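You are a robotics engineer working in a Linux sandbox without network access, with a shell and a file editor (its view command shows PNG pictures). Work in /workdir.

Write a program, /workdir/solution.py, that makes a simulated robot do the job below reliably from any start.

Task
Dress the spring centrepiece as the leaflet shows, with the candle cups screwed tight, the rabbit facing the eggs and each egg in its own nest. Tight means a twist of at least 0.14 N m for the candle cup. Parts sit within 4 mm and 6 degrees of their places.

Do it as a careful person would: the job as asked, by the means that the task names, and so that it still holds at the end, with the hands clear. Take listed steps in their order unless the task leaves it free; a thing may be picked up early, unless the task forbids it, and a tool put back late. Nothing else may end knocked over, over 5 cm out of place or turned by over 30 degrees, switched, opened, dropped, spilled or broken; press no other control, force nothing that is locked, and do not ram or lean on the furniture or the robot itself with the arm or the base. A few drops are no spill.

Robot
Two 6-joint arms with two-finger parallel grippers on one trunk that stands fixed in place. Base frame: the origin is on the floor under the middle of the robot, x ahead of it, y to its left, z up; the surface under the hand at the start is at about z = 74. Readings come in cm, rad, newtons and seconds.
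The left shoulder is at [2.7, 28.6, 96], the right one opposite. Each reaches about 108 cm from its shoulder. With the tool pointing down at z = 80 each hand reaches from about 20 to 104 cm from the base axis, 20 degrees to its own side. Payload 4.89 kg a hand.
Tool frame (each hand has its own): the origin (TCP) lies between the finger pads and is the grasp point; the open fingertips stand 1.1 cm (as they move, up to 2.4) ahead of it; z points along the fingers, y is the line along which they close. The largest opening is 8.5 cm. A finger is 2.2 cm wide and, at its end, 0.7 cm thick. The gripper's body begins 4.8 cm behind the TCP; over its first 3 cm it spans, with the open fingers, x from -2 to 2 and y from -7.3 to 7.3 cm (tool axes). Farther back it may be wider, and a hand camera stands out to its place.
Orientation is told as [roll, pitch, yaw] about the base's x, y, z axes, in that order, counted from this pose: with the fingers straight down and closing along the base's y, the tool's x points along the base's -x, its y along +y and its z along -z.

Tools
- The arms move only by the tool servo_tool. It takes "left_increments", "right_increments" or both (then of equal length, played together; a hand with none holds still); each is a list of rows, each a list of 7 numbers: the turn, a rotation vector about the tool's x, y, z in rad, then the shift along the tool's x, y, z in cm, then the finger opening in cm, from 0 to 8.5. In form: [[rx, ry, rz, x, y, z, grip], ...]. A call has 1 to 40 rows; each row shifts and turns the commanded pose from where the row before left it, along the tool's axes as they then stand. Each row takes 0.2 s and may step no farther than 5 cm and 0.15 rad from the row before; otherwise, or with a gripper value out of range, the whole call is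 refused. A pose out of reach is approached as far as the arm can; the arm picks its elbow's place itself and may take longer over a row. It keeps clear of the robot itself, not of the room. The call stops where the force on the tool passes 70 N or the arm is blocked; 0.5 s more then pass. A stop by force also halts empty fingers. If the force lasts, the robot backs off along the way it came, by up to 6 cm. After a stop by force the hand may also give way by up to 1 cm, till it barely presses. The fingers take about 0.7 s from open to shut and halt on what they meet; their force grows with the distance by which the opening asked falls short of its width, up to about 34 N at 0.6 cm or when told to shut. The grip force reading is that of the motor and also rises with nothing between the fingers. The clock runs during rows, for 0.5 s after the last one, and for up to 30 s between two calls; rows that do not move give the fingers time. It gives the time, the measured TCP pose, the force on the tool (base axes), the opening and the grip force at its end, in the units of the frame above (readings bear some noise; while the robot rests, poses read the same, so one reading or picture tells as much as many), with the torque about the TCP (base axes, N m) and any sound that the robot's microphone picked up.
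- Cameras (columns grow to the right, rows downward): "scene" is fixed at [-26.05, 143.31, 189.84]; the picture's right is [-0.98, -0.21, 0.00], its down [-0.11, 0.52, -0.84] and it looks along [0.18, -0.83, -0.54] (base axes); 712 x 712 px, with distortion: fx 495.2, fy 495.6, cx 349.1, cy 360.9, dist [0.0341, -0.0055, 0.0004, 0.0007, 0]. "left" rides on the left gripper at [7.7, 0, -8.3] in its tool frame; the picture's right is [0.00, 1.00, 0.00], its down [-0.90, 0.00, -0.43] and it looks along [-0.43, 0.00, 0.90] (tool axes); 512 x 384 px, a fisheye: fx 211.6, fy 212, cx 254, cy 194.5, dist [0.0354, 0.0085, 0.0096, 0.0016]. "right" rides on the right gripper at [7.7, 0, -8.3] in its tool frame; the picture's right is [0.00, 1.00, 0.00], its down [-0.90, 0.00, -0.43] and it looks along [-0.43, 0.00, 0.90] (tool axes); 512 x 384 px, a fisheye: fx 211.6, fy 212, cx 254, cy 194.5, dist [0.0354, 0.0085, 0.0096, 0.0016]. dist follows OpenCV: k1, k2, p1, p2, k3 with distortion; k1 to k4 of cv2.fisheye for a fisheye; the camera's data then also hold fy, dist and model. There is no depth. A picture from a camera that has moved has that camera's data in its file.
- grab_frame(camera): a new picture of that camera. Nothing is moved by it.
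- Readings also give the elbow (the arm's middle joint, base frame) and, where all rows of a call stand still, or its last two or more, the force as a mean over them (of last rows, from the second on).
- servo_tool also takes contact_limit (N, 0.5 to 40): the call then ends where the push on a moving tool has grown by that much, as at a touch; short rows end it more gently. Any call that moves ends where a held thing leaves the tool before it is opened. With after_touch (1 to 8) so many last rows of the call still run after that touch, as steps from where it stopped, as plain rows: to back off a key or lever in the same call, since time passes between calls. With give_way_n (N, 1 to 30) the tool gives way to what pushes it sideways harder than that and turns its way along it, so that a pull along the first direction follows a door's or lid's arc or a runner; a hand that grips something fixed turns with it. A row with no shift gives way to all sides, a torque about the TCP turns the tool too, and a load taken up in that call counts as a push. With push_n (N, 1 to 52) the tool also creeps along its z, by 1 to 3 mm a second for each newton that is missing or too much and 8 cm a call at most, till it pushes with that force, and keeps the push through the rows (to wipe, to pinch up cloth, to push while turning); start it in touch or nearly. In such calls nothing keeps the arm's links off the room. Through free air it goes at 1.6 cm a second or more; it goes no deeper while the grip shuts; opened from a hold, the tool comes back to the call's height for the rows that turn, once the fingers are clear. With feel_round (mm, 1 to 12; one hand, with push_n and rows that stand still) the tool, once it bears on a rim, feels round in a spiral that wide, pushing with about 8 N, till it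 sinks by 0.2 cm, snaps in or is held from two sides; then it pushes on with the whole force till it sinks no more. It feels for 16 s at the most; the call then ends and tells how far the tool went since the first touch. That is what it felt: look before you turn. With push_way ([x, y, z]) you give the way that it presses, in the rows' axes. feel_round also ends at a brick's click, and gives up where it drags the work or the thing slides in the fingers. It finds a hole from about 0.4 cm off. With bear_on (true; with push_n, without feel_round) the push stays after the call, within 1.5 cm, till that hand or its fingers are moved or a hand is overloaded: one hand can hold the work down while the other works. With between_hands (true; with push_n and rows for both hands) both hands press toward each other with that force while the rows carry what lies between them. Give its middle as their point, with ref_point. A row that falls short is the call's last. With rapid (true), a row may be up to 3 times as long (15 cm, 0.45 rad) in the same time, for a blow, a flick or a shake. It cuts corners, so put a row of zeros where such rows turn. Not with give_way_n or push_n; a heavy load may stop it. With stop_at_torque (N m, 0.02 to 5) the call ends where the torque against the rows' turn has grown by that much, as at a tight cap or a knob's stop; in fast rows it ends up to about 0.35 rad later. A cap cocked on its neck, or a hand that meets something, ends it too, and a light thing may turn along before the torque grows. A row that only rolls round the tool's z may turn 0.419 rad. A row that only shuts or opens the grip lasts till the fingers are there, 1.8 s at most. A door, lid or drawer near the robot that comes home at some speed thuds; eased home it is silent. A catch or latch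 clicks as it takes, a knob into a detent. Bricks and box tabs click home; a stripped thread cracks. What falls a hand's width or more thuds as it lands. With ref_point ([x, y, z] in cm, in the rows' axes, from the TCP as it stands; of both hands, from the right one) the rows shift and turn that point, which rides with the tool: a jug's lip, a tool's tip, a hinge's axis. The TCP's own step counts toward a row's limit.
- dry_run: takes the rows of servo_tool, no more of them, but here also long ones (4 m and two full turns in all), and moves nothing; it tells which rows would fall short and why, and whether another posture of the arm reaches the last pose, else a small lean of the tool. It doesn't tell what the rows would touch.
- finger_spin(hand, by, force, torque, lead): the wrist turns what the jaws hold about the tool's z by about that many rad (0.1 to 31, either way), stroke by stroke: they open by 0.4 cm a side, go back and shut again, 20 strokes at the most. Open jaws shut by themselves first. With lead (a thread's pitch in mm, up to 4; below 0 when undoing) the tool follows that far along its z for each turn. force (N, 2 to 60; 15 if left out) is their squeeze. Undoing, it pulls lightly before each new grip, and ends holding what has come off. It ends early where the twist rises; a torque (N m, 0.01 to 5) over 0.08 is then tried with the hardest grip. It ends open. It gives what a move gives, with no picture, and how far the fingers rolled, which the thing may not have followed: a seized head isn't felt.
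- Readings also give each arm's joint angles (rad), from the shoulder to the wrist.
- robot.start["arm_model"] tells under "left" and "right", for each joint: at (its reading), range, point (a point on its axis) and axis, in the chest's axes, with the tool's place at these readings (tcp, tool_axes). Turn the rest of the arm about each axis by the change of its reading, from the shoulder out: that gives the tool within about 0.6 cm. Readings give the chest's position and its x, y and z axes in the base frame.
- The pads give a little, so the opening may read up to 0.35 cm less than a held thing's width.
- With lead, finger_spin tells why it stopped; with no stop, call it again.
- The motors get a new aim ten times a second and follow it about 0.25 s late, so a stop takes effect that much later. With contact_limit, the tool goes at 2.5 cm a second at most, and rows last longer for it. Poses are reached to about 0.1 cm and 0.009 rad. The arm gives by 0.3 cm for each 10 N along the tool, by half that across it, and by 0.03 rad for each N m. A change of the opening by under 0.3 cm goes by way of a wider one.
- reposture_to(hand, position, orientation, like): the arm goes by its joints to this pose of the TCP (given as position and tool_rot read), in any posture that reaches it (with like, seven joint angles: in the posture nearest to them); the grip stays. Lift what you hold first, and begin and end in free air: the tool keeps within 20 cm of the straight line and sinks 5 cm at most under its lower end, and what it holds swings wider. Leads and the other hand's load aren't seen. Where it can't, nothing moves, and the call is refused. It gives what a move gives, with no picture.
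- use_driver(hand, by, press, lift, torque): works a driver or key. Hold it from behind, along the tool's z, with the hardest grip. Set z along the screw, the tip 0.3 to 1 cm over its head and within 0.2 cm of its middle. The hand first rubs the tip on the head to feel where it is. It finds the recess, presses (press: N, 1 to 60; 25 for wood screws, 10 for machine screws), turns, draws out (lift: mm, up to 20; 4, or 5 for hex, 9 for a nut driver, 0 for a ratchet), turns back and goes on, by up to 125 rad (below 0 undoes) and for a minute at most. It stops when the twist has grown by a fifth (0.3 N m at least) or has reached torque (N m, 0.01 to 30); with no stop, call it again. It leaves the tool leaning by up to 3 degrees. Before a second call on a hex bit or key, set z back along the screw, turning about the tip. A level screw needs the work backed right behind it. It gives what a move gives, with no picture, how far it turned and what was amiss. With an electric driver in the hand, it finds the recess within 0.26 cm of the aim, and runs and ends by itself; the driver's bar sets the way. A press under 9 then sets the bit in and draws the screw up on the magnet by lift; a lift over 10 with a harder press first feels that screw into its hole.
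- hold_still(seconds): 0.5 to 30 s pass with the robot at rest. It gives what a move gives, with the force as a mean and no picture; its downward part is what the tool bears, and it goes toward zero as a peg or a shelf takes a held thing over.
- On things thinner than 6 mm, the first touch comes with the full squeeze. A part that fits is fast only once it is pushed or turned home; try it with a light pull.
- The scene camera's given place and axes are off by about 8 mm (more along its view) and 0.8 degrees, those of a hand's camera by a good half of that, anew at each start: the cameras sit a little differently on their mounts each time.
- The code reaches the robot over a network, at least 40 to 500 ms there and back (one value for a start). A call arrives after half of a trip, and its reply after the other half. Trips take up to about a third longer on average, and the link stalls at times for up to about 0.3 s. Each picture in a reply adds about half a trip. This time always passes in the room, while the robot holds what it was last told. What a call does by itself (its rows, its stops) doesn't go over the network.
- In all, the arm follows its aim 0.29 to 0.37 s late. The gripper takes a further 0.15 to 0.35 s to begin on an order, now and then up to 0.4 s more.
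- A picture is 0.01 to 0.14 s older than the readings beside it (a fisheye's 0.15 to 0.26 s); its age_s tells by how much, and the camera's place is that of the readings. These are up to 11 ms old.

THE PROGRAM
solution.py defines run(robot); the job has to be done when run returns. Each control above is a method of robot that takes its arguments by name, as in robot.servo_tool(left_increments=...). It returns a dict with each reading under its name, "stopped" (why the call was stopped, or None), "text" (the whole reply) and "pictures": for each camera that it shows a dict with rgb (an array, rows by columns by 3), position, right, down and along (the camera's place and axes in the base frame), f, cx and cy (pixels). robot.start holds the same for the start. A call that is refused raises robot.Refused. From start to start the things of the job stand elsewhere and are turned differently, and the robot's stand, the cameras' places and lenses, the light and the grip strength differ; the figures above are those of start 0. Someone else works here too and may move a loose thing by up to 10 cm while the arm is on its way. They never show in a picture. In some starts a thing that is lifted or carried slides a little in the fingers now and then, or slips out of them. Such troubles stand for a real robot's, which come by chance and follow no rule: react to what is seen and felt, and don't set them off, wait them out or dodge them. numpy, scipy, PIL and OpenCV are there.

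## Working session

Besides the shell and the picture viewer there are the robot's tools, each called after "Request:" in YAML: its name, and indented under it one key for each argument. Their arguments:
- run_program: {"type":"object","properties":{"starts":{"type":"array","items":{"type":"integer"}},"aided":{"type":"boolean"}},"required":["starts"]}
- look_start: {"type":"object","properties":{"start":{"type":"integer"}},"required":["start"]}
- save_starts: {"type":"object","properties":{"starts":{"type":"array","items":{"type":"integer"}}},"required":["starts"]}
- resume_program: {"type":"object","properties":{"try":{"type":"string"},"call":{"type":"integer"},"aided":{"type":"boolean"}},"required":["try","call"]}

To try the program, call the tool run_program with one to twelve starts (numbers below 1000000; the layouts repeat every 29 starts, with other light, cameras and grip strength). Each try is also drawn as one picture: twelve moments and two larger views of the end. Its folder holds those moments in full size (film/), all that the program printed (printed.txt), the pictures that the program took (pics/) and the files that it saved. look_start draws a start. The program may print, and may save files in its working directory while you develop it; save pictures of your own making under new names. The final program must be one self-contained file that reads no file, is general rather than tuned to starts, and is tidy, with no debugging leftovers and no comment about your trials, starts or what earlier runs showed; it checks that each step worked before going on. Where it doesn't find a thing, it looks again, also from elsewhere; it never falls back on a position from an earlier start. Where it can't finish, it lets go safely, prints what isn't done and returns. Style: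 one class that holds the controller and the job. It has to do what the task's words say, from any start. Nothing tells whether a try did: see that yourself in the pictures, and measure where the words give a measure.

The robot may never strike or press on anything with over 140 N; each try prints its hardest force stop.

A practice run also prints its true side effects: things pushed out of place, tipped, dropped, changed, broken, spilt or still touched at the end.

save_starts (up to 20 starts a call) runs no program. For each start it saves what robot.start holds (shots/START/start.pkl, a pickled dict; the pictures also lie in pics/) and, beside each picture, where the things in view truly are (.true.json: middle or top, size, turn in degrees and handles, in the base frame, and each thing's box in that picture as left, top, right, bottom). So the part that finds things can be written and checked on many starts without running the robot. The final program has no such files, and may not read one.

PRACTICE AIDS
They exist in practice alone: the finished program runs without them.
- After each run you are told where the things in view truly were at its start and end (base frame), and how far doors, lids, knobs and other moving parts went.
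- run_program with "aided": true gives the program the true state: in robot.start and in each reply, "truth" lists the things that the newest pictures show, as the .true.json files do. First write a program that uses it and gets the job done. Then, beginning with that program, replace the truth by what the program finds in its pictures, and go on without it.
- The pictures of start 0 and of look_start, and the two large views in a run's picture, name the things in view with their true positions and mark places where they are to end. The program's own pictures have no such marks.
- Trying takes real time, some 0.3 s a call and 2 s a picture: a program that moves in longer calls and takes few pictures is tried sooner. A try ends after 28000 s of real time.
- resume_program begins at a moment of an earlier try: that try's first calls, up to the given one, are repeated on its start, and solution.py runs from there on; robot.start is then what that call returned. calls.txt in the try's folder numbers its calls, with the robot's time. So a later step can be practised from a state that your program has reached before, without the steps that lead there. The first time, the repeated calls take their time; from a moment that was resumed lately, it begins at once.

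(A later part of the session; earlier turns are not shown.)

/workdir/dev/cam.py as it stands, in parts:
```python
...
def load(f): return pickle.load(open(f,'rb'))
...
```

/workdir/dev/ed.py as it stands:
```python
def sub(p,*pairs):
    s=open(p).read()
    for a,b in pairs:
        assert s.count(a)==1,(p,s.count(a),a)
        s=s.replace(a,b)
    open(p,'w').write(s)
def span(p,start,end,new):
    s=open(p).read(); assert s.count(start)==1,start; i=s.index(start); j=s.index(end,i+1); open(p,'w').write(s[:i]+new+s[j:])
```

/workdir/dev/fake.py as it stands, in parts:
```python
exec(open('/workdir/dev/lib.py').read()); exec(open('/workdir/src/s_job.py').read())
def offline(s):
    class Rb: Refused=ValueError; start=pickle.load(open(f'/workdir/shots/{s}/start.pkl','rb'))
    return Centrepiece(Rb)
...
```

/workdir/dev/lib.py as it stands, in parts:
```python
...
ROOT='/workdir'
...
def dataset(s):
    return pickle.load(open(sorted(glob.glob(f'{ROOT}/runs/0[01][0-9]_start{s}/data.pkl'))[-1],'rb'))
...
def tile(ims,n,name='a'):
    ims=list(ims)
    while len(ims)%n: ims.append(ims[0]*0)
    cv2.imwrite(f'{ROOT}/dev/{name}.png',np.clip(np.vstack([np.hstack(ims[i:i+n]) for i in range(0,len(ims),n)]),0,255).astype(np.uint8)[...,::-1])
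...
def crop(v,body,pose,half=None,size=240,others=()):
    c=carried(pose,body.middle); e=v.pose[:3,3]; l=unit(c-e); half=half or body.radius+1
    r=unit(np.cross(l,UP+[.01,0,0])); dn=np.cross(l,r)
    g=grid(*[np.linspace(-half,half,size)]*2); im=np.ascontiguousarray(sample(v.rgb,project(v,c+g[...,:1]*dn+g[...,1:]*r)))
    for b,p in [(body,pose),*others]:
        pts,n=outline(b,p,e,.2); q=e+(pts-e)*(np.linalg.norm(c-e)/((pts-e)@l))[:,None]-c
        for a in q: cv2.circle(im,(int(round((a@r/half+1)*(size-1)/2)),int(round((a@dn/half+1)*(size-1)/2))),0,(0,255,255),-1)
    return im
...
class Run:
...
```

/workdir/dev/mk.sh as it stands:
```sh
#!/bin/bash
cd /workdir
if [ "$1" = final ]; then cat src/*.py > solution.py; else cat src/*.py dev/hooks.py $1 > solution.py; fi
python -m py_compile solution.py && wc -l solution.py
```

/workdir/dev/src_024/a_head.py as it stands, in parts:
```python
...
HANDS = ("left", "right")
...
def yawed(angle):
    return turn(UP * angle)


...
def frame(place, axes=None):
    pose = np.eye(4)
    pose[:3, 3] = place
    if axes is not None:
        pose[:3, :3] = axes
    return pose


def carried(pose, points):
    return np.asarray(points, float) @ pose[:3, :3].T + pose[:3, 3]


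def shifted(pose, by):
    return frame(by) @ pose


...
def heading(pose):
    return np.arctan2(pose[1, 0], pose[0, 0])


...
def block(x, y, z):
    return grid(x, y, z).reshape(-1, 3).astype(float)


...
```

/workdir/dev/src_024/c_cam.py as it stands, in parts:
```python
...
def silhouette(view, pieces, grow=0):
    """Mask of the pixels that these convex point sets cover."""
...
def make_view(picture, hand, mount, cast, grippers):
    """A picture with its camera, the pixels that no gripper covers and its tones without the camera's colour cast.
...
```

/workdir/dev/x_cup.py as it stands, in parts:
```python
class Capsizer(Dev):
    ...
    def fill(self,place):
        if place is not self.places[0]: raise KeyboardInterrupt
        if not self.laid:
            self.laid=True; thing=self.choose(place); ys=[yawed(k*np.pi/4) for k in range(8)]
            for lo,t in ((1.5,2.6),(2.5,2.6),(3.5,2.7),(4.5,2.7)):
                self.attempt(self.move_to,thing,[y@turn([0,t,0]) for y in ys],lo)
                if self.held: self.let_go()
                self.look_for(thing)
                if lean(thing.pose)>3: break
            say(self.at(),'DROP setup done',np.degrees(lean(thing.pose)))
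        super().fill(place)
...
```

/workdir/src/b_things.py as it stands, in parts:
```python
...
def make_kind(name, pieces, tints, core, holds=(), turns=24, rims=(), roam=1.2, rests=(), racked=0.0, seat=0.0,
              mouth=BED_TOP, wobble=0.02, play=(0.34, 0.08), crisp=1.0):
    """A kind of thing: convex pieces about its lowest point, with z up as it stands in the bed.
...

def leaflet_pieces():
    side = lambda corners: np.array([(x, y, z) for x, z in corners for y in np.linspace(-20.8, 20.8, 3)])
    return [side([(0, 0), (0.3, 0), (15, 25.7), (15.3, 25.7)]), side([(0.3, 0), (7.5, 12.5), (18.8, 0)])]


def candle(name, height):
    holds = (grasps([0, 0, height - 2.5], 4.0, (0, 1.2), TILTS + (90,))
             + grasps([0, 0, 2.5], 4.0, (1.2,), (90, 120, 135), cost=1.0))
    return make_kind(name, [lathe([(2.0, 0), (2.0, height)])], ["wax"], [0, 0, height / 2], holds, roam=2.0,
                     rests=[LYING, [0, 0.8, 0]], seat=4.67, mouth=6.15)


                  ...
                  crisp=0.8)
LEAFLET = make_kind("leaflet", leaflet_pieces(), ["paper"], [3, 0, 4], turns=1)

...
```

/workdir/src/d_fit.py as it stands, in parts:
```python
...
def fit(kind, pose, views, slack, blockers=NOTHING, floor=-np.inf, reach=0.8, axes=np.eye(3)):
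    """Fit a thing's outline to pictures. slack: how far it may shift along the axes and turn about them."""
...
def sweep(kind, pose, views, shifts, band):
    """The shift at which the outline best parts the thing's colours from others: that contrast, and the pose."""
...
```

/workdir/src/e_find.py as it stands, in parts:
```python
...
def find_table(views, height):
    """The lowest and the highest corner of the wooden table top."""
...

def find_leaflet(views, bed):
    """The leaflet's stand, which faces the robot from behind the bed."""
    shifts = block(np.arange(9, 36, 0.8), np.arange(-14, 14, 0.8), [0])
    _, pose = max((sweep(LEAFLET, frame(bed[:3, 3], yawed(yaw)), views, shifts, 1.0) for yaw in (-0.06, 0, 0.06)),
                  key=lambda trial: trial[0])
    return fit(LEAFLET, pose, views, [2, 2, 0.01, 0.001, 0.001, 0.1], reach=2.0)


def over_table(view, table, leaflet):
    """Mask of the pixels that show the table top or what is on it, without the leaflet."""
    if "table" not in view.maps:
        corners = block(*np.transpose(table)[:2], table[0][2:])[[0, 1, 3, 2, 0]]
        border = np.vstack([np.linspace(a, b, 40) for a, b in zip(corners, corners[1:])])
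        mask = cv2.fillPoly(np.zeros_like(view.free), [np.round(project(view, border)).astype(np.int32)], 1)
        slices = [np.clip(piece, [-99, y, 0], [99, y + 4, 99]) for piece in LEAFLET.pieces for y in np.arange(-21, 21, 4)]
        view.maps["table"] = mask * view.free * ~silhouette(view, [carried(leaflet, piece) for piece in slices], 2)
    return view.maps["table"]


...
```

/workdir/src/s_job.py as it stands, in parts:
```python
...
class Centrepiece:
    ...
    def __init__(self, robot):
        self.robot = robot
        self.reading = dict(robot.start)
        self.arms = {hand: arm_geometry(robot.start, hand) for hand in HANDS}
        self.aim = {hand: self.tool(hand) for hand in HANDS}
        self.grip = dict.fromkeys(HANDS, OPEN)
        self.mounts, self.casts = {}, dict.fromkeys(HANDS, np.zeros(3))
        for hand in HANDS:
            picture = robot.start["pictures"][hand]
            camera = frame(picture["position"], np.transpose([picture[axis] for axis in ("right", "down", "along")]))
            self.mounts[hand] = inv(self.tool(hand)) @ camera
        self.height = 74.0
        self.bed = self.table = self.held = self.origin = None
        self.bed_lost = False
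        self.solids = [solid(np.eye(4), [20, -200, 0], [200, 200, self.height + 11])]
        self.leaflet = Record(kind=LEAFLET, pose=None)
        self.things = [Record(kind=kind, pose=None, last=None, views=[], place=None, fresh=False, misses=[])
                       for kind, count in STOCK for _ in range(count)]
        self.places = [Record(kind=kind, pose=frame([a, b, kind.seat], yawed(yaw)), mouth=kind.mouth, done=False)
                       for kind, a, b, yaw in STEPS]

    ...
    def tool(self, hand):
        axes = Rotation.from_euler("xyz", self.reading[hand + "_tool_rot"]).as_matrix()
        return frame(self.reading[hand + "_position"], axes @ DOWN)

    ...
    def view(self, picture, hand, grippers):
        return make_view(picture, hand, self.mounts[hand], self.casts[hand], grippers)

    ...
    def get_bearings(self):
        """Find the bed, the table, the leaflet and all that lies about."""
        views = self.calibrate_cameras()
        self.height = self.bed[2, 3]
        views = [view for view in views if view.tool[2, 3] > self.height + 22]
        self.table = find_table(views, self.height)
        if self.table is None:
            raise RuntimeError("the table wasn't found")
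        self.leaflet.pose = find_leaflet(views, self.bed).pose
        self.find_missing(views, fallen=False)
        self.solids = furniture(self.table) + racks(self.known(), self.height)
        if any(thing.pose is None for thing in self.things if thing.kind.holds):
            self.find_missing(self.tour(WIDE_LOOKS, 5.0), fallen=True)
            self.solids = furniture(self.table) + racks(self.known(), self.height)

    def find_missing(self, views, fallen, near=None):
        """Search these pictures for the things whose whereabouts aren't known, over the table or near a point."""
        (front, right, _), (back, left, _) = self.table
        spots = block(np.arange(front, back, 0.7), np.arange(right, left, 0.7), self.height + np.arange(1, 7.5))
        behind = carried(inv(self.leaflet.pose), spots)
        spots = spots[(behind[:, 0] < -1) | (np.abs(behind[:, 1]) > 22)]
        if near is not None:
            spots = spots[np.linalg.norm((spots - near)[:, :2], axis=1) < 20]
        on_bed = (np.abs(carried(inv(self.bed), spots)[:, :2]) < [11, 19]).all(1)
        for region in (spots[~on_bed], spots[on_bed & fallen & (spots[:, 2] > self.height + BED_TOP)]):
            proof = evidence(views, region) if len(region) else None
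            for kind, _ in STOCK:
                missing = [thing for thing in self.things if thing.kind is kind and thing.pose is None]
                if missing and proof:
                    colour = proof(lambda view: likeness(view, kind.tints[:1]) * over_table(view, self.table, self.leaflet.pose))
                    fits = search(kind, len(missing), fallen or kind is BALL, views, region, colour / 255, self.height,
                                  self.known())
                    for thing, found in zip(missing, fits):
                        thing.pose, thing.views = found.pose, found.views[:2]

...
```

```bash
cd /workdir && rm -rf dev/src_027 && cp -r src dev/src_027 && python - <<'E'
exec(open('dev/ed.py').read())
span('src/b_things.py','def leaflet_pieces','def candle(','''def leaflet_stand(slope):
    side = lambda corners: np.array([(x, y, z) for x, z in corners for y in np.linspace(-20.8, 20.8, 3)])
    top = 29.75 * np.array([np.cos(slope), np.sin(slope)])
    pieces = [side([(0, 0), (0.3, 0), top, top + [0.3, 0]]), side([(0.3, 0), 0.49 * top + [0.2, 0], (18.8, 0)])]
    return make_kind("leaflet", pieces, ["paper"], [3, 0, 4], turns=1)


''')
sub('src/b_things.py',('LEAFLET = make_kind("leaflet", leaflet_pieces(), ["paper"], [3, 0, 4], turns=1)','LEAFLETS = [leaflet_stand(slope) for slope in np.radians([60, 63, 66, 69, 72, 75])]'))
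span('src/e_find.py','def find_leaflet','def over_table','''def find_leaflet(views, bed):
    """The leaflet's stand, which faces the robot from behind the bed at some slope."""
    shifts, fits = block(np.arange(9, 36, 0.8), np.arange(-14, 14, 0.8), [0]), []
    for kind, yaw in itertools.product(LEAFLETS, (-0.05, 0, 0.05)):
        _, pose = sweep(kind, frame(bed[:3, 3], yawed(yaw)), views, shifts, 1.0)
        fits.append(Record(kind=kind, **vars(fit(kind, pose, views, [2, 2, 0.01, 0.001, 0.001, 0.1], reach=2.0))))
    return max(fits, key=lambda found: found.merit)


''')
sub('src/e_find.py',('''        slices = [np.clip(piece, [-99, y, 0], [99, y + 4, 99]) for piece in LEAFLET.pieces for y in np.arange(-21, 21, 4)]
        view.maps["table"] = mask * view.free * ~silhouette(view, [carried(leaflet, piece) for piece in slices], 2)''',
'''        slices = [np.clip(piece, [-99, y, 0], [99, y + 4, 99]) for piece in leaflet.kind.pieces for y in np.arange(-21, 21, 4)]
        view.maps["table"] = mask * view.free * ~silhouette(view, [carried(leaflet.pose, piece) for piece in slices], 2)'''))
sub('src/s_job.py',('Record(kind=LEAFLET, pose=None)','Record(kind=LEAFLETS[0], pose=None)'),
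('self.leaflet.pose = find_leaflet(views, self.bed).pose','self.leaflet = find_leaflet(views, self.bed)'),
('over_table(view, self.table, self.leaflet.pose))','over_table(view, self.table, self.leaflet))'))
sub('dev/lib.py',("KIND={k","LEAFLET=LEAFLETS[0]\nKIND={k"))
E
cat dev/ed.py; grep -n "LEAFLET\|leaflet" src/*.py | cut -c1-170
cat > dev/t.py <<'E'
exec(open('/workdir/dev/fake.py').read())
from multiprocessing import Pool
def one(s):
    if isinstance(s,int):
        d=dataset(s); m,bed=pickle.load(open(f'{ROOT}/dev/cache/cal{s}.pkl','rb'))
        vs=[make_view(e['pic'],e['hand'],m[e['hand']],np.zeros(3),{e['hand']:(e['tool'],e['width'])}) for e in d]
        casts={h:np.median([v.cast for v in vs if v.hand==h],0) for h in HANDS}
        vs=[make_view(e['pic'],e['hand'],m[e['hand']],casts[e['hand']],{e['hand']:(e['tool'],e['width'])}) for e in d]; lay=s
    else:
        R=Run(s); vs=[R.view(r['n']) for r in R.rec[:16]]; bed=R.rec[16]['bed']; lay=int(s.split('start')[1])%29
    vs=[v for v in vs if v.tool[2,3]>96]; t=time.time()
    f=find_leaflet(vs,bed)
    return lay,s,[i for i,k in enumerate(LEAFLETS) if k is f.kind][0]*3+60,'%.2f %.0f'%(f.score,f.merit),np.round(f.pose[:2,3]-bed[:2,3],1),round(np.degrees(heading(f.pose)),1),'%.1fs'%(time.time()-t)
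for r in sorted(Pool(2).map(one,list(range(13))+[os.path.basename(d) for d in glob.glob('runs/02[567]_*')]),key=lambda r:r[0]): print(*r)
E
time python dev/t.py
```

```text
def sub(p,*pairs):
    s=open(p).read()
    for a,b in pairs:
        assert s.count(a)==1,(p,s.count(a),a)
        s=s.replace(a,b)
    open(p,'w').write(s)
def span(p,start,end,new):
    s=open(p).read(); assert s.count(start)==1,start; i=s.index(start); j=s.index(end,i+1); open(p,'w').write(s[:i]+new+s[j:])
src/a_head.py:1:"""Dress the spring centrepiece as its leaflet shows.
src/b_things.py:83:def leaflet_stand(slope):
src/b_things.py:87:    return make_kind("leaflet", pieces, ["paper"], [3, 0, 4], turns=1)
src/b_things.py:138:LEAFLETS = [leaflet_stand(slope) for slope in np.radians([60, 63, 66, 69, 72, 75])]
src/b_things.py:140:# The leaflet's steps in their order: what goes where on the bed (ahead of its middle, to the left) and facing how.
src/e_find.py:23:def find_leaflet(views, bed):
src/e_find.py:24:    """The leaflet's stand, which faces the robot from behind the bed at some slope."""
src/e_find.py:26:    for kind, yaw in itertools.product(LEAFLETS, (-0.05, 0, 0.05)):
src/e_find.py:32:def over_table(view, table, leaflet):
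src/e_find.py:33:    """Mask of the pixels that show the table top or what is on it, without the leaflet."""
src/e_find.py:38:        slices = [np.clip(piece, [-99, y, 0], [99, y + 4, 99]) for piece in leaflet.kind.pieces for y in np.arange(-21, 21, 4)]
src/e_find.py:39:        view.maps["table"] = mask * view.free * ~silhouette(view, [carried(leaflet.pose, piece) for piece in slices], 2)
src/s_job.py:33:        self.leaflet = Record(kind=LEAFLETS[0], pose=None)
src/s_job.py:92:        return [thing for thing in [self.leaflet] + self.things if thing.pose is not None and thing is not without]
src/s_job.py:181:            self.leaflet.pose = frame(self.bed[:3, 3] + [12, 0, 0])
src/s_job.py:195:        """Find the bed, the table, the leaflet and all that lies about."""
src/s_job.py:202:        self.leaflet = find_leaflet(views, self.bed)
src/s_job.py:213:        behind = carried(inv(self.leaflet.pose), spots)
src/s_job.py:223:                    colour = proof(lambda view: likeness(view, kind.tints[:1]) * over_table(view, self.table, self.leaflet))
src/s_job.py:694:        """Fill the open places in the leaflet's order; a candle waits for its cup."""
0 0 60 0.75 238 [15.8 -4. ] 0.5 0.7s
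0 027_start0 60 0.75 240 [15.8 -4. ] 0.5 0.7s
0 026_start0 60 0.74 236 [15.8 -4. ] 0.5 0.7s
1 1 69 0.60 155 [17.9 -1.1] 0.8 0.8s
2 2 69 0.70 194 [17.9 -0.2] 0.4 0.8s
2 026_start2 66 0.53 113 [17.7  0.3] -1.4 0.8s
2 027_start2 69 0.54 115 [17.7  0.3] -1.3 0.8s
3 3 60 0.73 232 [15.   0.2] 0.0 0.7s
3 025_start148 60 0.75 240 [15.   0.1] -0.0 0.8s
4 4 60 0.73 227 [14.4 -0.7] -0.1 0.7s
5 5 63 0.75 221 [17.3  3.8] 0.4 0.7s
5 025_start150 66 0.78 238 [17.3  3.9] 0.2 0.8s
6 6 69 0.76 242 [16.   0.5] 0.1 0.7s
6 025_start151 60 0.75 233 [16.   0.6] 0.0 0.8s
7 7 63 0.60 145 [19.1  2. ] 1.1 0.7s
7 025_start152 63 0.26 -18 [17.4  1.7] 5.0 0.7s
8 8 60 0.75 243 [14.2  1.6] -0.0 0.7s
8 025_start153 60 0.75 229 [14.2  1.6] 0.0 0.8s
9 9 60 0.77 260 [15.5 -6.2] 2.0 0.7s
9 025_start154 60 0.79 235 [15.4 -6.2] 2.0 0.8s
10 10 60 0.73 239 [13.5  1.6] -1.5 0.7s
11 11 60 0.77 234 [13.7  6.5] 0.1 0.7s
11 025_start156 60 0.76 241 [13.7  6.4] 0.2 0.8s
12 12 63 0.30 -1 [18.1  0.9] -5.2 0.7s
12 025_start157 66 0.40 44 [19.3  0.6] -3.1 0.8s
13 026_start13 60 0.76 237 [15.3 -1. ] -1.3 0.8s
13 027_start13 60 0.76 243 [15.3 -0.9] -1.3 0.8s
14 025_start130 60 0.72 226 [15.   2.3] -1.6 0.8s
15 026_start15 60 0.74 239 [14.5  5.4] 0.1 0.7s
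15 027_start15 60 0.73 235 [14.5  5.4] -0.0 0.8s
16 027_start16 60 0.75 241 [14.6 -0.1] 1.0 0.7s
16 026_start16 60 0.74 238 [14.6 -0. ] 1.0 0.8s
17 025_start133 60 0.76 242 [13.8  1.2] 0.1 0.8s
18 026_start18 63 0.72 219 [17.9  0.2] -0.2 0.8s
18 027_start18 63 0.72 212 [17.9  0.1] -0.2 0.8s
21 025_start137 63 0.74 237 [13.9 -1.7] 0.2 0.7s
28 025_start144 60 0.75 250 [15.3  2.2] 3.1 0.8s
real	0m26.879s
user	0m49.446s
sys	0m0.312s
```

```bash
cd /workdir && sed -i 's/0.49 \* top + \[0.2, 0\], (18.8, 0)\])\]/0.49 * top + [0.2, 0], (1.26 * top[0], 0)])]/' src/b_things.py && python dev/t.py > /tmp/a.txt; cp src/b_things.py /tmp/bt.py; python - <<'E'
exec(open('dev/ed.py').read())
sub('src/b_things.py',(', side([(0.3, 0), 0.49 * top + [0.2, 0], (1.26 * top[0], 0)])]',']'))
E
python dev/t.py > /tmp/b.txt; cp /tmp/bt.py src/b_things.py; paste /tmp/a.txt /tmp/b.txt | column -t -s$'\t'
```

```text
bash: column: command not found
```

```bash
cd /workdir && paste /tmp/a.txt /tmp/b.txt | expand -t 64; sed -n 83,88p src/b_things.py
```

```text
0 0 60 0.75 240 [15.8 -4. ] 0.5 0.8s                            0 0 60 0.81 266 [15.8 -4. ] 0.5 0.7s
0 027_start0 60 0.75 239 [15.8 -4. ] 0.5 0.7s                   0 027_start0 60 0.79 259 [15.8 -4. ] 0.6 0.7s
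0 026_start0 60 0.74 237 [15.8 -4. ] 0.5 0.7s                   0 026_start0 60 0.80 260 [15.8 -4. ] 0.5 0.7s
1 1 63 0.72 216 [18.1 -0.7] -0.2 0.8s                           1 1 60 0.77 246 [18.1 -1. ] 0.1 0.7s
2 2 63 0.72 205 [17.9 -0.2] 0.2 0.8s                            2 2 60 0.78 227 [17.9 -0. ] -0.1 0.7s
2 026_start2 63 0.74 210 [17.9 -0.2] 0.2 0.7s                   2 026_start2 60 0.79 228 [17.9 -0. ] -0.1 0.6s
2 027_start2 63 0.67 181 [17.8  0.2] -0.5 0.7s                  2 027_start2 60 0.78 228 [17.9 -0. ] 0.0 0.7s
3 3 60 0.73 230 [15.   0.2] 0.0 0.8s                            3 3 60 0.78 248 [15.   0.1] 0.1 0.7s
3 025_start148 60 0.76 241 [15.   0.1] -0.1 0.7s                3 025_start148 60 0.79 253 [15.   0.1] -0.0 0.7s
4 4 60 0.73 225 [14.4 -0.7] -0.1 0.8s                           4 4 60 0.79 249 [14.4 -0.6] 0.1 0.7s
5 5 60 0.78 240 [17.3  3.8] 0.3 0.7s                            5 5 60 0.80 250 [17.3  3.8] 0.4 0.7s
5 025_start150 63 0.74 216 [17.3  3.8] 0.3 0.8s                 5 025_start150 60 0.80 247 [17.3  3.8] 0.4 0.6s
6 6 63 0.73 226 [15.9  0.9] -0.1 0.8s                           6 6 60 0.79 257 [16.   0.6] 0.0 0.7s
6 025_start151 60 0.75 231 [16.   0.6] 0.0 0.7s                 6 025_start151 60 0.78 234 [15.9  0.7] 0.1 0.6s
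7 7 63 0.55 119 [19.  2.] 1.4 0.8s                              7 7 63 0.69 186 [19.3  2.2] 0.2 0.7s
7 025_start152 69 0.28 -8 [18.3  2.6] -3.2 0.8s                 7 025_start152 63 0.70 197 [19.3  2.3] 0.2 0.7s
8 8 60 0.75 241 [14.2  1.6] -0.1 0.8s                           8 8 60 0.80 265 [14.2  1.6] -0.1 0.7s
8 025_start153 60 0.75 228 [14.2  1.6] 0.1 0.7s                 8 025_start153 60 0.79 254 [14.2  1.6] 0.0 0.7s
9 9 60 0.76 252 [15.4 -6.2] 2.0 0.8s                            9 9 60 0.81 281 [15.5 -6.2] 2.1 0.7s
9 025_start154 60 0.79 235 [15.4 -6.2] 2.1 0.7s                 9 025_start154 60 0.83 264 [15.4 -6.2] 2.1 0.7s
10 10 60 0.73 238 [13.5  1.6] -1.5 0.7s                         10 10 60 0.76 249 [13.5  1.6] -1.5 0.7s
11 11 60 0.76 235 [13.7  6.5] 0.2 0.7s                          11 11 60 0.80 262 [13.7  6.5] 0.2 0.7s
11 025_start156 60 0.76 242 [13.7  6.4] 0.2 0.7s                11 025_start156 60 0.78 259 [13.7  6.4] 0.1 0.7s
12 12 75 0.29 -2 [18.9 -0.3] 4.2 0.7s                           12 12 69 0.70 181 [20.1 -0.3] -0.0 0.7s
12 025_start157 66 0.75 188 [20.1  0.3] -0.1 0.7s               12 025_start157 63 0.80 214 [20.1  0.1] 0.1 0.7s
13 026_start13 60 0.76 237 [15.3 -1. ] -1.3 0.7s                13 026_start13 60 0.80 252 [15.3 -0.9] -1.3 0.7s
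13 027_start13 60 0.76 242 [15.3 -0.9] -1.3 0.7s                13 027_start13 60 0.80 250 [15.3 -0.9] -1.3 0.7s
14 025_start130 60 0.72 232 [15.   2.4] -1.5 0.7s               14 025_start130 60 0.78 254 [15.   2.4] -1.5 0.6s
15 026_start15 60 0.73 240 [14.5  5.4] 0.1 0.8s                 15 026_start15 60 0.78 265 [14.5  5.4] 0.1 0.7s
15 027_start15 60 0.73 237 [14.5  5.4] -0.0 0.8s                15 027_start15 60 0.78 269 [14.5  5.4] 0.2 0.7s
16 027_start16 60 0.74 240 [14.6 -0.1] 1.0 0.8s                 16 027_start16 60 0.79 260 [14.6 -0.1] 1.0 0.7s
16 026_start16 60 0.74 237 [14.6 -0. ] 1.0 0.8s                 16 026_start16 60 0.79 259 [14.6 -0.1] 0.9 0.6s
17 025_start133 60 0.75 240 [13.8  1.2] 0.1 0.7s                17 025_start133 60 0.80 261 [13.8  1.2] 0.1 0.7s
18 026_start18 63 0.70 207 [17.9  0.2] -0.2 0.7s                18 026_start18 60 0.77 236 [17.9  0. ] 0.0 0.7s
18 027_start18 63 0.72 215 [17.8 -0.3] 0.3 0.7s                 18 027_start18 63 0.74 216 [17.9  0. ] -0.0 0.6s
21 025_start137 60 0.73 237 [13.9 -1.4] 0.0 0.7s                21 025_start137 60 0.79 261 [14.  -1.4] 0.0 0.7s
28 025_start144 60 0.75 249 [15.3  2.2] 3.2 0.7s                28 025_start144 60 0.79 270 [15.2  2.1] 3.2 0.7s
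def leaflet_stand(slope):
    side = lambda corners: np.array([(x, y, z) for x, z in corners for y in np.linspace(-20.8, 20.8, 3)])
    top = 29.75 * np.array([np.cos(slope), np.sin(slope)])
    pieces = [side([(0, 0), (0.3, 0), top, top + [0.3, 0]]), side([(0.3, 0), 0.49 * top + [0.2, 0], (1.26 * top[0], 0)])]
    return make_kind("leaflet", pieces, ["paper"], [3, 0, 4], turns=1)
```

```bash
cd /workdir && cat > dev/t2.py <<'E'
exec(open('/workdir/dev/t.py').read().split('def one')[0])
def sheet(slope,L=29.75,W=20.8):
    c,s=np.cos(slope),np.sin(slope)
    side=lambda corners: np.array([(x,y,z) for x,z in corners for y in np.linspace(-W,W,3)])
    return make_kind('l',[side([(0,0),(.3,0),(L*c,L*s),(L*c+.3,L*s)])],['paper'],[3,0,4],turns=1)
ims=[]
for s in ['025_start157','025_start152','027_start2','027_start18']:
    R=Run(s); vs=[R.view(r['n']) for r in R.rec[:16]]; bed=R.rec[16]['bed']; vs=[v for v in vs if v.tool[2,3]>96]
    shifts=block(np.arange(9, 36, 0.8), np.arange(-14, 14, 0.8), [0]); best=None
    for d in (57,60,63,66,69):
        k=sheet(np.radians(d)); c,p=sweep(k,frame(bed[:3,3]),vs,shifts,1.0)
        fs=[fit(k,shifted(p,[dx,0,0]),vs,[2,2,.01,.001,.001,.1],reach=1.5) for dx in (0,1.5,3,4.5)]
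        f=max(fs,key=lambda f:f.merit); print(s,d,p[:2,3]-bed[:2,3],[round(f.merit) for f in fs],f.pose[:2,3]-bed[:2,3])
        if d==60: ims+=[crop(v,k,f.pose,size=380) for v in (vs[2],vs[6],vs[7],vs[4])]
tile(ims,4)
E
python dev/t2.py
```

```text
025_start157 57 [17.   0.4] [-11, 157, 212, 212] [20.12  0.13]
025_start157 60 [17.8 -0.4] [36, 214, 215, 13] [20.12  0.06]
025_start157 63 [18.6  0.4] [211, 212, 207, 5] [20.14  0.12]
025_start157 66 [18.6 -0.4] [192, 187, 180, -2] [20.13 -0.2 ]
025_start157 69 [18.6  0.4] [175, 175, 99, -8] [20.14  0.31]
025_start152 57 [16.2  2. ] [-23, 88, 207, 202] [19.34  2.49]
025_start152 60 [16.2  2. ] [-47, 216, 234, 232] [19.37  2.48]
025_start152 63 [17.  2.] [16, 217, 218, 18] [19.37  2.48]
025_start152 66 [16.2  2. ] [-78, 180, 186, 181] [19.37  2.29]
025_start152 69 [16.2  2. ] [-83, 167, 164, 105] [19.35  2.3 ]
027_start2 57 [15.4 -0.4] [20, 214, 214, -4] [17.9 -0. ]
027_start2 60 [15.4 -0.4] [-2, 232, 232, 5] [17.91 -0.04]
027_start2 63 [15.4 -0.4] [-16, 215, 216, 44] [17.92 -0.06]
027_start2 66 [17.  -0.4] [186, 188, 34, -26] [17.93 -0.23]
027_start2 69 [15.4  0.4] [-39, 181, 180, 10] [17.93  0.27]
027_start18 57 [15.4 -0.4] [25, 228, 229, 5] [17.88  0.01]
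027_start18 60 [15.4  0.4] [37, 242, 243, 18] [17.89  0.02]
027_start18 63 [15.4  0.4] [-25, 221, 219, 33] [17.89  0.09]
027_start18 66 [15.4 -0.4] [-46, 195, 193, 45] [17.9 -0.3]
027_start18 69 [15.4  0.4] [-53, 193, 185, 15] [17.9   0.26]
```

View /workdir/dev/a.png

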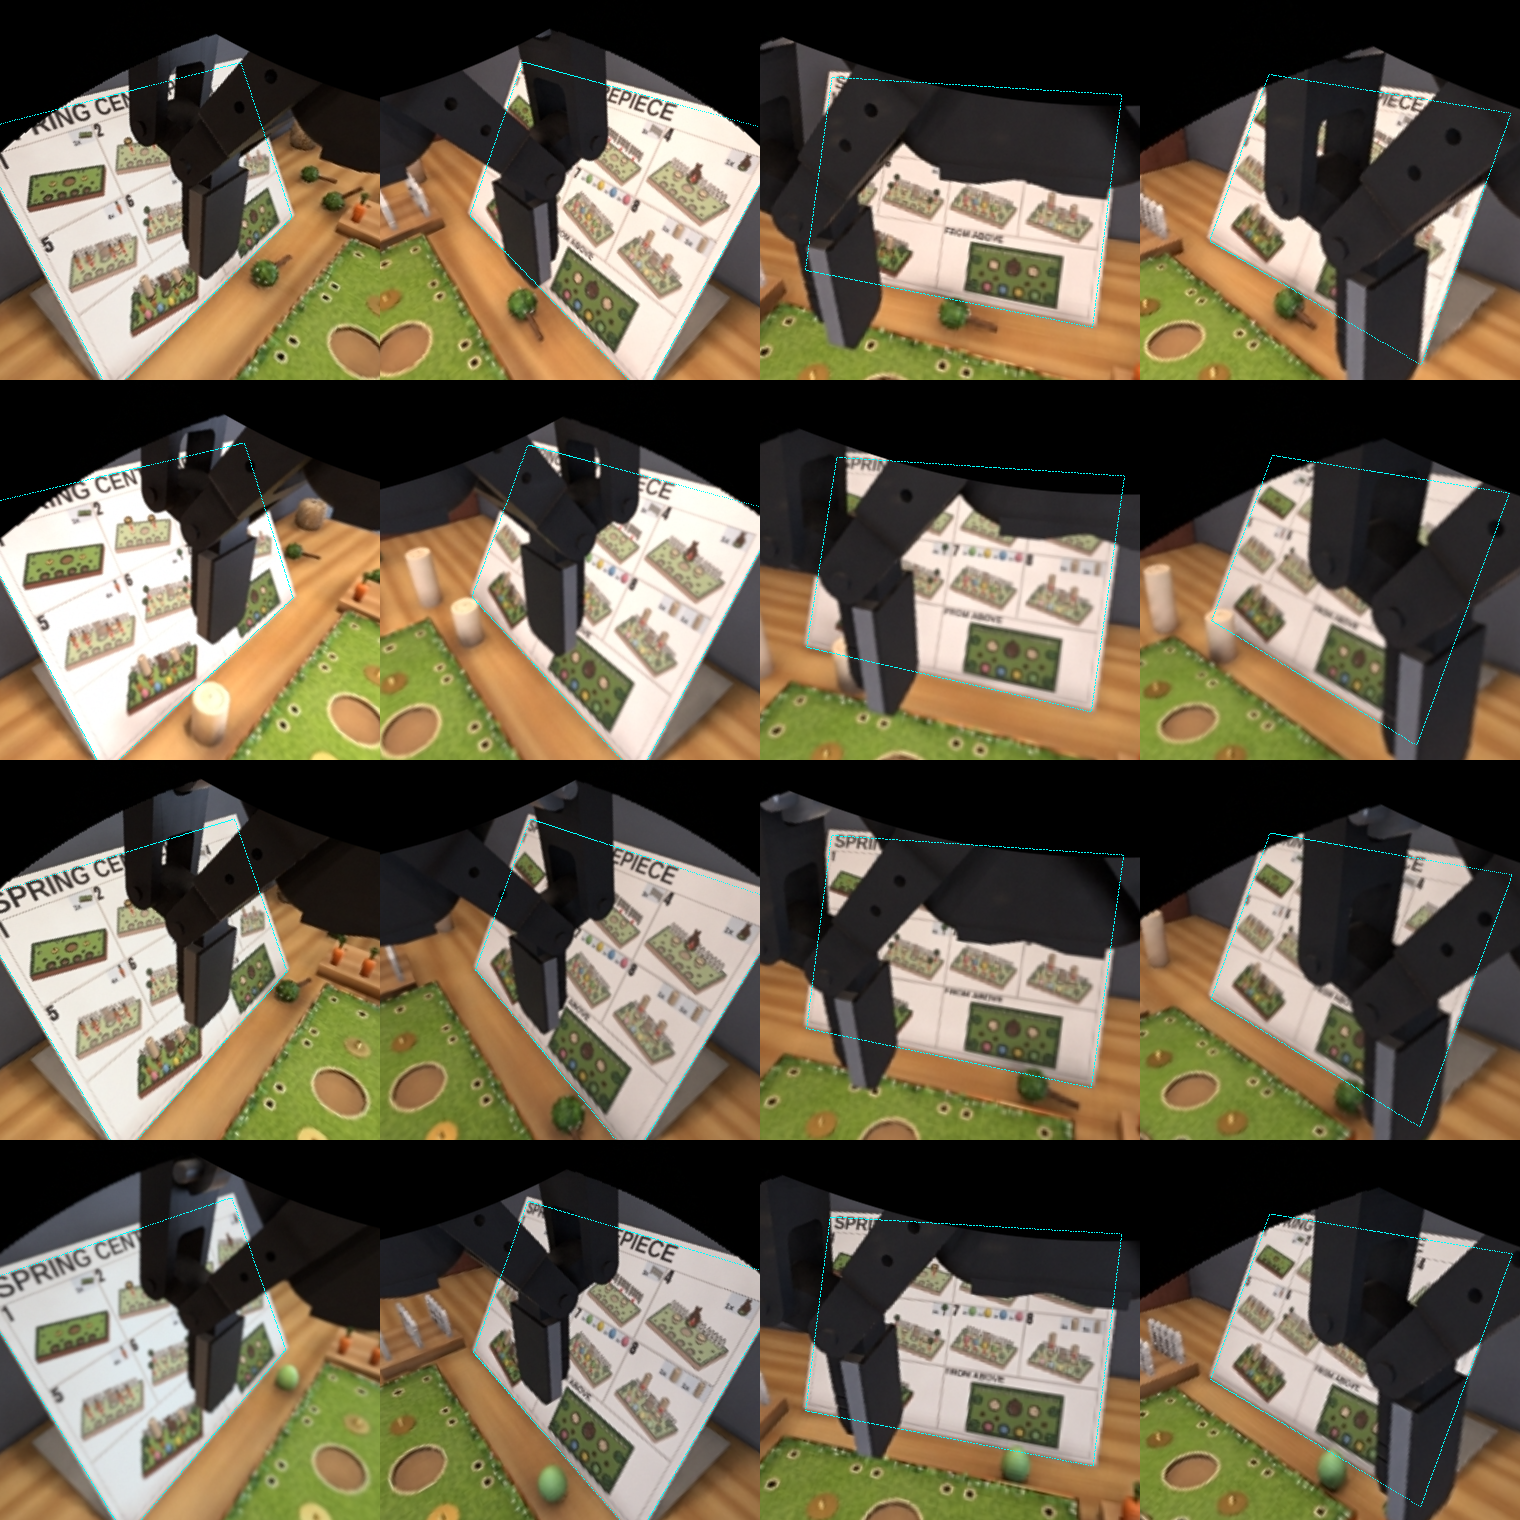

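```bash
cd /workdir && cp dev/src_027/*.py src/ && sed -i '/^LEAFLET=LEAFLETS/d' dev/lib.py && python - <<'E'
exec(open('dev/ed.py').read())
span('src/e_find.py','def find_leaflet','def over_table','''def find_leaflet(views, bed):
    """The leaflet's stand, which faces the robot from behind the bed."""
    shifts, fits = block([0], np.arange(-14, 14, 0.8), [0]), []
    for distance in np.arange(11, 30, 1.0):
        _, pose = sweep(LEAFLET, frame(bed[:3, 3] + [distance, 0, 0]), views, shifts, 1.0)
        fits.append(fit(LEAFLET, pose, views, [2, 2, 0.01, 0.001, 0.001, 0.1], reach=2.0))
    return max(fits, key=lambda found: found.merit)


''')
sub('src/b_things.py',('(15, 25.7), (15.3, 25.7)','(15.1, 26.2), (15.4, 26.2)'))
sub('dev/t.py',("[i for i,k in enumerate(LEAFLETS) if k is f.kind][0]*3+60,",""))
E
python dev/t.py
```

```text
0 0 0.75 240 [15.8 -4.1] 0.4 0.7s
0 027_start0 0.75 241 [15.8 -4. ] 0.5 0.7s
0 026_start0 0.75 237 [15.8 -4. ] 0.5 0.8s
1 1 0.73 236 [18.1 -1. ] -0.1 0.7s
2 2 0.76 225 [17.9 -0.1] -0.0 0.7s
2 026_start2 0.77 232 [17.9  0. ] -0.0 0.7s
2 027_start2 0.77 231 [17.9 -0.1] -0.0 0.7s
3 3 0.73 237 [15.   0.2] 0.0 0.7s
3 025_start148 0.75 242 [15.   0.1] -0.0 0.7s
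4 4 0.73 231 [14.5 -0.6] 0.0 0.7s
5 5 0.78 239 [17.3  3.8] 0.4 0.7s
5 025_start150 0.78 245 [17.3  3.8] 0.3 0.7s
6 6 0.75 249 [16.   0.6] -0.0 0.7s
6 025_start151 0.73 229 [16.   0.6] 0.0 0.7s
7 7 0.73 205 [19.4  2.4] -0.2 0.7s
7 025_start152 0.74 216 [19.4  2.5] 0.0 0.7s
8 8 0.76 247 [14.2  1.6] -0.0 0.7s
8 025_start153 0.77 235 [14.2  1.6] -0.1 0.8s
9 9 0.78 262 [15.5 -6.2] 2.0 0.7s
9 025_start154 0.79 230 [15.4 -6.2] 2.0 0.8s
10 10 0.74 241 [13.5  1.6] -1.4 0.8s
11 11 0.78 240 [13.8  6.5] 0.2 0.7s
11 025_start156 0.78 247 [13.7  6.5] 0.1 0.8s
12 12 0.76 222 [20.1 -0. ] -0.1 0.8s
12 025_start157 0.78 208 [20.1  0. ] -0.0 0.7s
13 026_start13 0.76 238 [15.3 -1. ] -1.3 0.7s
13 027_start13 0.75 234 [15.3 -1. ] -1.3 0.7s
14 025_start130 0.72 227 [15.1  2.4] -1.5 0.7s
15 026_start15 0.76 250 [14.5  5.4] 0.2 0.8s
15 027_start15 0.76 256 [14.5  5.5] 0.2 0.7s
16 027_start16 0.74 246 [14.6 -0.1] 0.9 0.7s
16 026_start16 0.74 245 [14.7 -0. ] 1.0 0.7s
17 025_start133 0.75 243 [13.8  1.2] 0.1 0.7s
18 026_start18 0.72 222 [17.9 -0.1] 0.1 0.7s
18 027_start18 0.73 227 [17.9 -0. ] -0.0 0.7s
21 025_start137 0.74 243 [14.  -1.4] 0.0 0.7s
28 025_start144 0.77 258 [15.3  2.2] 3.1 0.7s
```

```bash
cd /workdir && cat > dev/regress.py <<'E'
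exec(open('/workdir/dev/fake.py').read())
from multiprocessing import Pool
def one(s):
    R=Run(s); vs=[R.view(r['n']) for r in R.rec[:16]]; c=offline(int(s.split('start')[1])%29)
    c.bed=R.rec[16]['bed']; c.height=c.bed[2,3]; vs=[v for v in vs if v.tool[2,3]>96]
    c.table=find_table(vs,c.height); f=find_leaflet(vs,c.bed); c.leaflet.pose=f.pose; c.find_missing(vs,False)
    old=R.view(R.rec[16]['n']).things; out=[]
    for t in c.things:
        if t.pose is None: out.append('MISSING '+t.kind.name); continue
        d=min([np.linalg.norm(carried(o.pose,o.kind.middle)-carried(t.pose,t.kind.middle)) for o in old if o.kind is t.kind],default=99)
        if d>.3: out.append('%s %.1f %s'%(t.kind.name,d,carried(t.pose,t.kind.middle)))
    return s,'%.2f'%f.score,out
for r in Pool(2).imap(one,sorted(os.path.basename(d) for a in sys.argv[1:] for d in glob.glob('runs/'+a+'_*'))): print(*r)
E
time python dev/regress.py 025 026 027
sed -i 's/((1.5,2.6),(2.5,2.6),(3.5,2.7),(4.5,2.7))/((1.5,2.45),(3,2.45),(1.0,2.25),(3,2.25),(5,2.25),(4,2.04),(7,2.04))/' dev/x_cup.py; dev/mk.sh dev/x_cup.py
```

```text
025_start130 0.72 []
025_start133 0.75 []
025_start137 0.74 []
025_start144 0.77 ['boxwood ball 3.1 [ 79.36 -39.41  76.97]']
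025_start148 0.75 []
025_start150 0.78 []
025_start151 0.73 []
025_start152 0.74 []
025_start153 0.77 []
025_start154 0.79 []
025_start156 0.78 []
025_start157 0.78 []
026_start0 0.75 []
026_start13 0.76 []
026_start15 0.76 []
026_start16 0.74 []
026_start18 0.72 []
026_start2 0.77 []
027_start0 0.75 []
027_start13 0.75 []
027_start15 0.76 []
027_start16 0.74 []
027_start18 0.73 []
027_start2 0.77 ['boxwood ball 25.0 [ 75.05 -22.36  75.63]']
1934 solution.py
real	1m29.589s
user	2m52.564s
sys	0m0.422s
```

Request:
run_program:
  starts: [0,13,15,3]

```text
start 0: the program ran to its end; ended at 304 s after 111 calls; force stops 0; side effects: none; picture: runs/028_start0/film.png
truly, at the start (base frame, cm): moss bed middle [77.4, -11.2, 76.0], turned -85.0 degrees; picket fence middle [69.8, 20.4, 78.7], turned -95.0 degrees; picket fence middle [75.2, 19.9, 78.7], turned -95.0 degrees; picket fence middle [80.7, 19.4, 78.7], turned -95.0 degrees; wooden carrot middle [69.5, -36.0, 78.5], turned -90.0 degrees; boxwood ball middle [99.7, -47.8, 75.8], turned 0.0 degrees; wooden carrot middle [74.7, -36.0, 78.5], turned -90.0 degrees; boxwood ball middle [80.0, -45.8, 76.4], turned -48.0 degrees; wooden carrot middle [79.9, -36.0, 78.5], turned -90.0 degrees; boxwood ball middle [59.1, -33.7, 75.8], turned 48.0 degrees; wooden carrot middle [85.1, -36.0, 78.5], turned -90.0 degrees; boxwood ball middle [68.1, -50.3, 75.8], turned 26.0 degrees; wooden egg middle [59.2, -51.0, 76.4], turned -104.0 degrees; wooden egg middle [68.1, -58.3, 76.4], turned -99.0 degrees; wooden egg middle [76.8, -54.1, 76.4], turned -154.0 degrees; wooden egg middle [56.6, -21.2, 76.4], turned 164.0 degrees
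truly, at the end (base frame, cm): moss bed middle [77.4, -11.1, 76.0], turned -85.0 degrees; picket fence middle [69.8, 20.4, 78.7], turned -95.0 degrees; picket fence middle [75.2, 19.9, 78.7], turned -95.0 degrees; picket fence middle [80.7, 19.4, 78.7], turned -95.0 degrees; wooden carrot middle [69.5, -36.0, 78.5], turned -90.0 degrees; boxwood ball middle [99.7, -47.8, 75.8], turned 0.0 degrees; wooden carrot middle [74.7, -36.0, 78.5], turned -90.0 degrees; boxwood ball middle [80.0, -45.8, 76.4], turned -48.0 degrees; wooden carrot middle [79.9, -36.0, 78.5], turned -90.0 degrees; boxwood ball middle [59.1, -33.7, 75.8], turned 48.0 degrees; wooden carrot middle [85.1, -36.0, 78.5], turned -90.0 degrees; boxwood ball middle [68.1, -50.3, 75.8], turned 26.0 degrees; wooden egg middle [59.2, -51.0, 76.4], turned -104.0 degrees; wooden egg middle [68.1, -58.3, 76.4], turned -99.0 degrees; wooden egg middle [76.8, -54.1, 76.4], turned -154.0 degrees; wooden egg middle [56.6, -21.2, 76.4], turned 164.0 degrees
limit [True, False]
[111 304] cpu 16

start 13: the program ran to its end; ended at 298 s after 106 calls; force stops 0; side effects: none; picture: runs/028_start13/film.png
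truly, at the start (base frame, cm): moss bed middle [72.3, -8.0, 76.0], turned -94.0 degrees; picket fence middle [72.2, 22.5, 78.7], turned -103.0 degrees; picket fence middle [77.6, 21.3, 78.7], turned -103.0 degrees; picket fence middle [82.9, 20.1, 78.7], turned -103.0 degrees; wooden carrot middle [64.5, -31.0, 78.5], turned -90.0 degrees; boxwood ball middle [54.4, -19.4, 75.8], turned 58.0 degrees; wooden carrot middle [69.7, -31.0, 78.5], turned -90.0 degrees; boxwood ball middle [69.8, -43.9, 75.8], turned 7.0 degrees; wooden carrot middle [74.9, -31.0, 78.5], turned -90.0 degrees; boxwood ball middle [73.0, -41.0, 77.2], turned 30.0 degrees; wooden carrot middle [80.1, -31.0, 78.5], turned -90.0 degrees; boxwood ball middle [84.7, -46.2, 75.8], turned -90.0 degrees; wooden egg middle [53.1, -29.9, 76.4], turned 149.0 degrees; wooden egg middle [87.7, -36.8, 76.4], turned -177.0 degrees; wooden egg middle [57.3, -36.1, 76.4], turned -81.0 degrees; wooden egg middle [63.2, -48.5, 76.4], turned 10.0 degrees
truly, at the end (base frame, cm): moss bed middle [72.2, -8.1, 76.0], turned -95.0 degrees; picket fence middle [72.2, 22.5, 78.7], turned -103.0 degrees; picket fence middle [77.6, 21.3, 78.7], turned -103.0 degrees; picket fence middle [82.9, 20.1, 78.7], turned -103.0 degrees; wooden carrot middle [64.5, -31.0, 78.5], turned -90.0 degrees; boxwood ball middle [54.4, -19.4, 75.8], turned 58.0 degrees; wooden carrot middle [69.7, -31.0, 78.5], turned -90.0 degrees; boxwood ball middle [69.8, -43.9, 75.8], turned 7.0 degrees; wooden carrot middle [74.9, -31.0, 78.5], turned -90.0 degrees; boxwood ball middle [73.0, -41.0, 77.2], turned 30.0 degrees; wooden carrot middle [80.1, -31.0, 78.5], turned -90.0 degrees; boxwood ball middle [84.7, -46.2, 75.8], turned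 -90.0 degrees; wooden egg middle [53.1, -29.9, 76.4], turned 149.0 degrees; wooden egg middle [87.7, -36.8, 76.4], turned -177.0 degrees; wooden egg middle [57.3, -36.1, 76.4], turned -81.0 degrees; wooden egg middle [63.2, -48.5, 76.4], turned 10.0 degrees
Trouble: the right hand didn't get where it was sent (it fell short).
limit [True, False]
[106 298] cpu 15

start 15: the program ran to its end; ended at 319 s after 109 calls; force stops 0; side effects: none; picture: runs/028_start15/film.png
truly, at the start (base frame, cm): moss bed middle [69.2, -8.4, 76.0], turned -88.0 degrees; picket fence middle [67.4, 19.4, 78.7], turned -78.0 degrees; picket fence middle [72.8, 20.6, 78.7], turned -78.0 degrees; picket fence middle [78.2, 21.7, 78.7], turned -78.0 degrees; wooden carrot middle [59.5, -31.0, 78.5], turned -90.0 degrees; boxwood ball middle [52.3, -23.1, 75.8], turned 65.0 degrees; wooden carrot middle [64.7, -31.0, 78.5], turned -90.0 degrees; boxwood ball middle [57.0, -47.0, 75.8], turned 49.0 degrees; wooden carrot middle [69.9, -31.0, 78.5], turned -90.0 degrees; boxwood ball middle [80.5, -44.0, 75.8], turned -71.0 degrees; wooden carrot middle [75.1, -31.0, 78.5], turned -90.0 degrees; boxwood ball middle [50.7, -34.9, 75.8], turned -148.0 degrees; wooden egg middle [65.0, -52.4, 76.4], turned -93.0 degrees; wooden egg middle [50.8, -14.8, 76.4], turned -26.0 degrees; wooden egg middle [55.0, -55.9, 76.4], turned -40.0 degrees; wooden egg middle [50.2, -6.8, 76.4], turned 141.0 degrees
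truly, at the end (base frame, cm): moss bed middle [68.7, -8.5, 76.0], turned -89.0 degrees; picket fence middle [67.4, 19.4, 78.7], turned -78.0 degrees; picket fence middle [72.8, 20.6, 78.7], turned -78.0 degrees; picket fence middle [78.2, 21.7, 78.7], turned -78.0 degrees; wooden carrot middle [59.5, -31.0, 78.5], turned -90.0 degrees; boxwood ball middle [52.3, -23.1, 75.8], turned 65.0 degrees; wooden carrot middle [64.7, -31.0, 78.5], turned -90.0 degrees; boxwood ball middle [57.0, -47.0, 75.8], turned 49.0 degrees; wooden carrot middle [69.9, -31.0, 78.5], turned -90.0 degrees; boxwood ball middle [80.5, -44.0, 75.8], turned -71.0 degrees; wooden carrot middle [75.1, -31.0, 78.5], turned -90.0 degrees; boxwood ball middle [50.7, -34.9, 75.8], turned -148.0 degrees; wooden egg middle [65.0, -52.4, 76.4], turned -93.0 degrees; wooden egg middle [50.8, -14.8, 76.4], turned -26.0 degrees; wooden egg middle [55.0, -55.9, 76.4], turned -40.0 degrees; wooden egg middle [50.2, -6.8, 76.4], turned 141.0 degrees
limit [True, False]
[109 319] cpu 16

start 3: the program ran to its end; ended at 282 s after 99 calls; force stops 0; side effects: none; picture: runs/028_start3/film.png
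truly, at the start (base frame, cm): moss bed middle [73.7, -17.1, 76.0], turned -97.0 degrees; picket fence middle [70.2, 10.6, 78.7], turned -90.0 degrees; picket fence middle [75.7, 10.6, 78.7], turned -90.0 degrees; picket fence middle [81.2, 10.6, 78.7], turned -90.0 degrees; wooden carrot middle [64.5, -41.0, 78.5], turned -90.0 degrees; boxwood ball middle [89.4, -49.3, 75.8], turned -57.0 degrees; wooden carrot middle [69.7, -41.0, 78.5], turned -90.0 degrees; boxwood ball middle [71.2, -51.7, 76.4], turned 3.0 degrees; wooden carrot middle [74.9, -41.0, 78.5], turned -90.0 degrees; boxwood ball middle [64.9, -56.4, 75.8], turned -173.0 degrees; wooden carrot middle [80.1, -41.0, 78.5], turned -90.0 degrees; boxwood ball middle [55.4, -59.2, 75.8], turned 77.0 degrees; wooden egg middle [55.6, -37.4, 76.4], turned -1.0 degrees; wooden egg middle [57.5, -52.1, 76.4], turned 90.0 degrees; wooden egg middle [52.6, -46.1, 76.4], turned 45.0 degrees; wooden egg middle [56.2, -30.3, 76.4], turned -11.0 degrees
truly, at the end (base frame, cm): moss bed middle [73.7, -17.0, 76.0], turned -97.0 degrees; picket fence middle [70.2, 10.6, 78.7], turned -90.0 degrees; picket fence middle [75.7, 10.6, 78.7], turned -90.0 degrees; picket fence middle [81.2, 10.6, 78.7], turned -90.0 degrees; wooden carrot middle [64.5, -41.0, 78.5], turned -90.0 degrees; boxwood ball middle [89.4, -49.3, 75.8], turned -57.0 degrees; wooden carrot middle [69.7, -41.0, 78.5], turned -90.0 degrees; boxwood ball middle [71.2, -51.7, 76.4], turned 3.0 degrees; wooden carrot middle [74.9, -41.0, 78.5], turned -90.0 degrees; boxwood ball middle [64.9, -56.4, 75.8], turned -173.0 degrees; wooden carrot middle [80.1, -41.0, 78.5], turned -90.0 degrees; boxwood ball middle [55.4, -59.2, 75.8], turned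 77.0 degrees; wooden egg middle [55.6, -37.4, 76.4], turned -1.0 degrees; wooden egg middle [57.5, -52.1, 76.4], turned 90.0 degrees; wooden egg middle [52.6, -46.1, 76.4], turned 45.0 degrees; wooden egg middle [56.2, -30.3, 76.4], turned -11.0 degrees
limit [True, False]
[99 282] cpu 16
```

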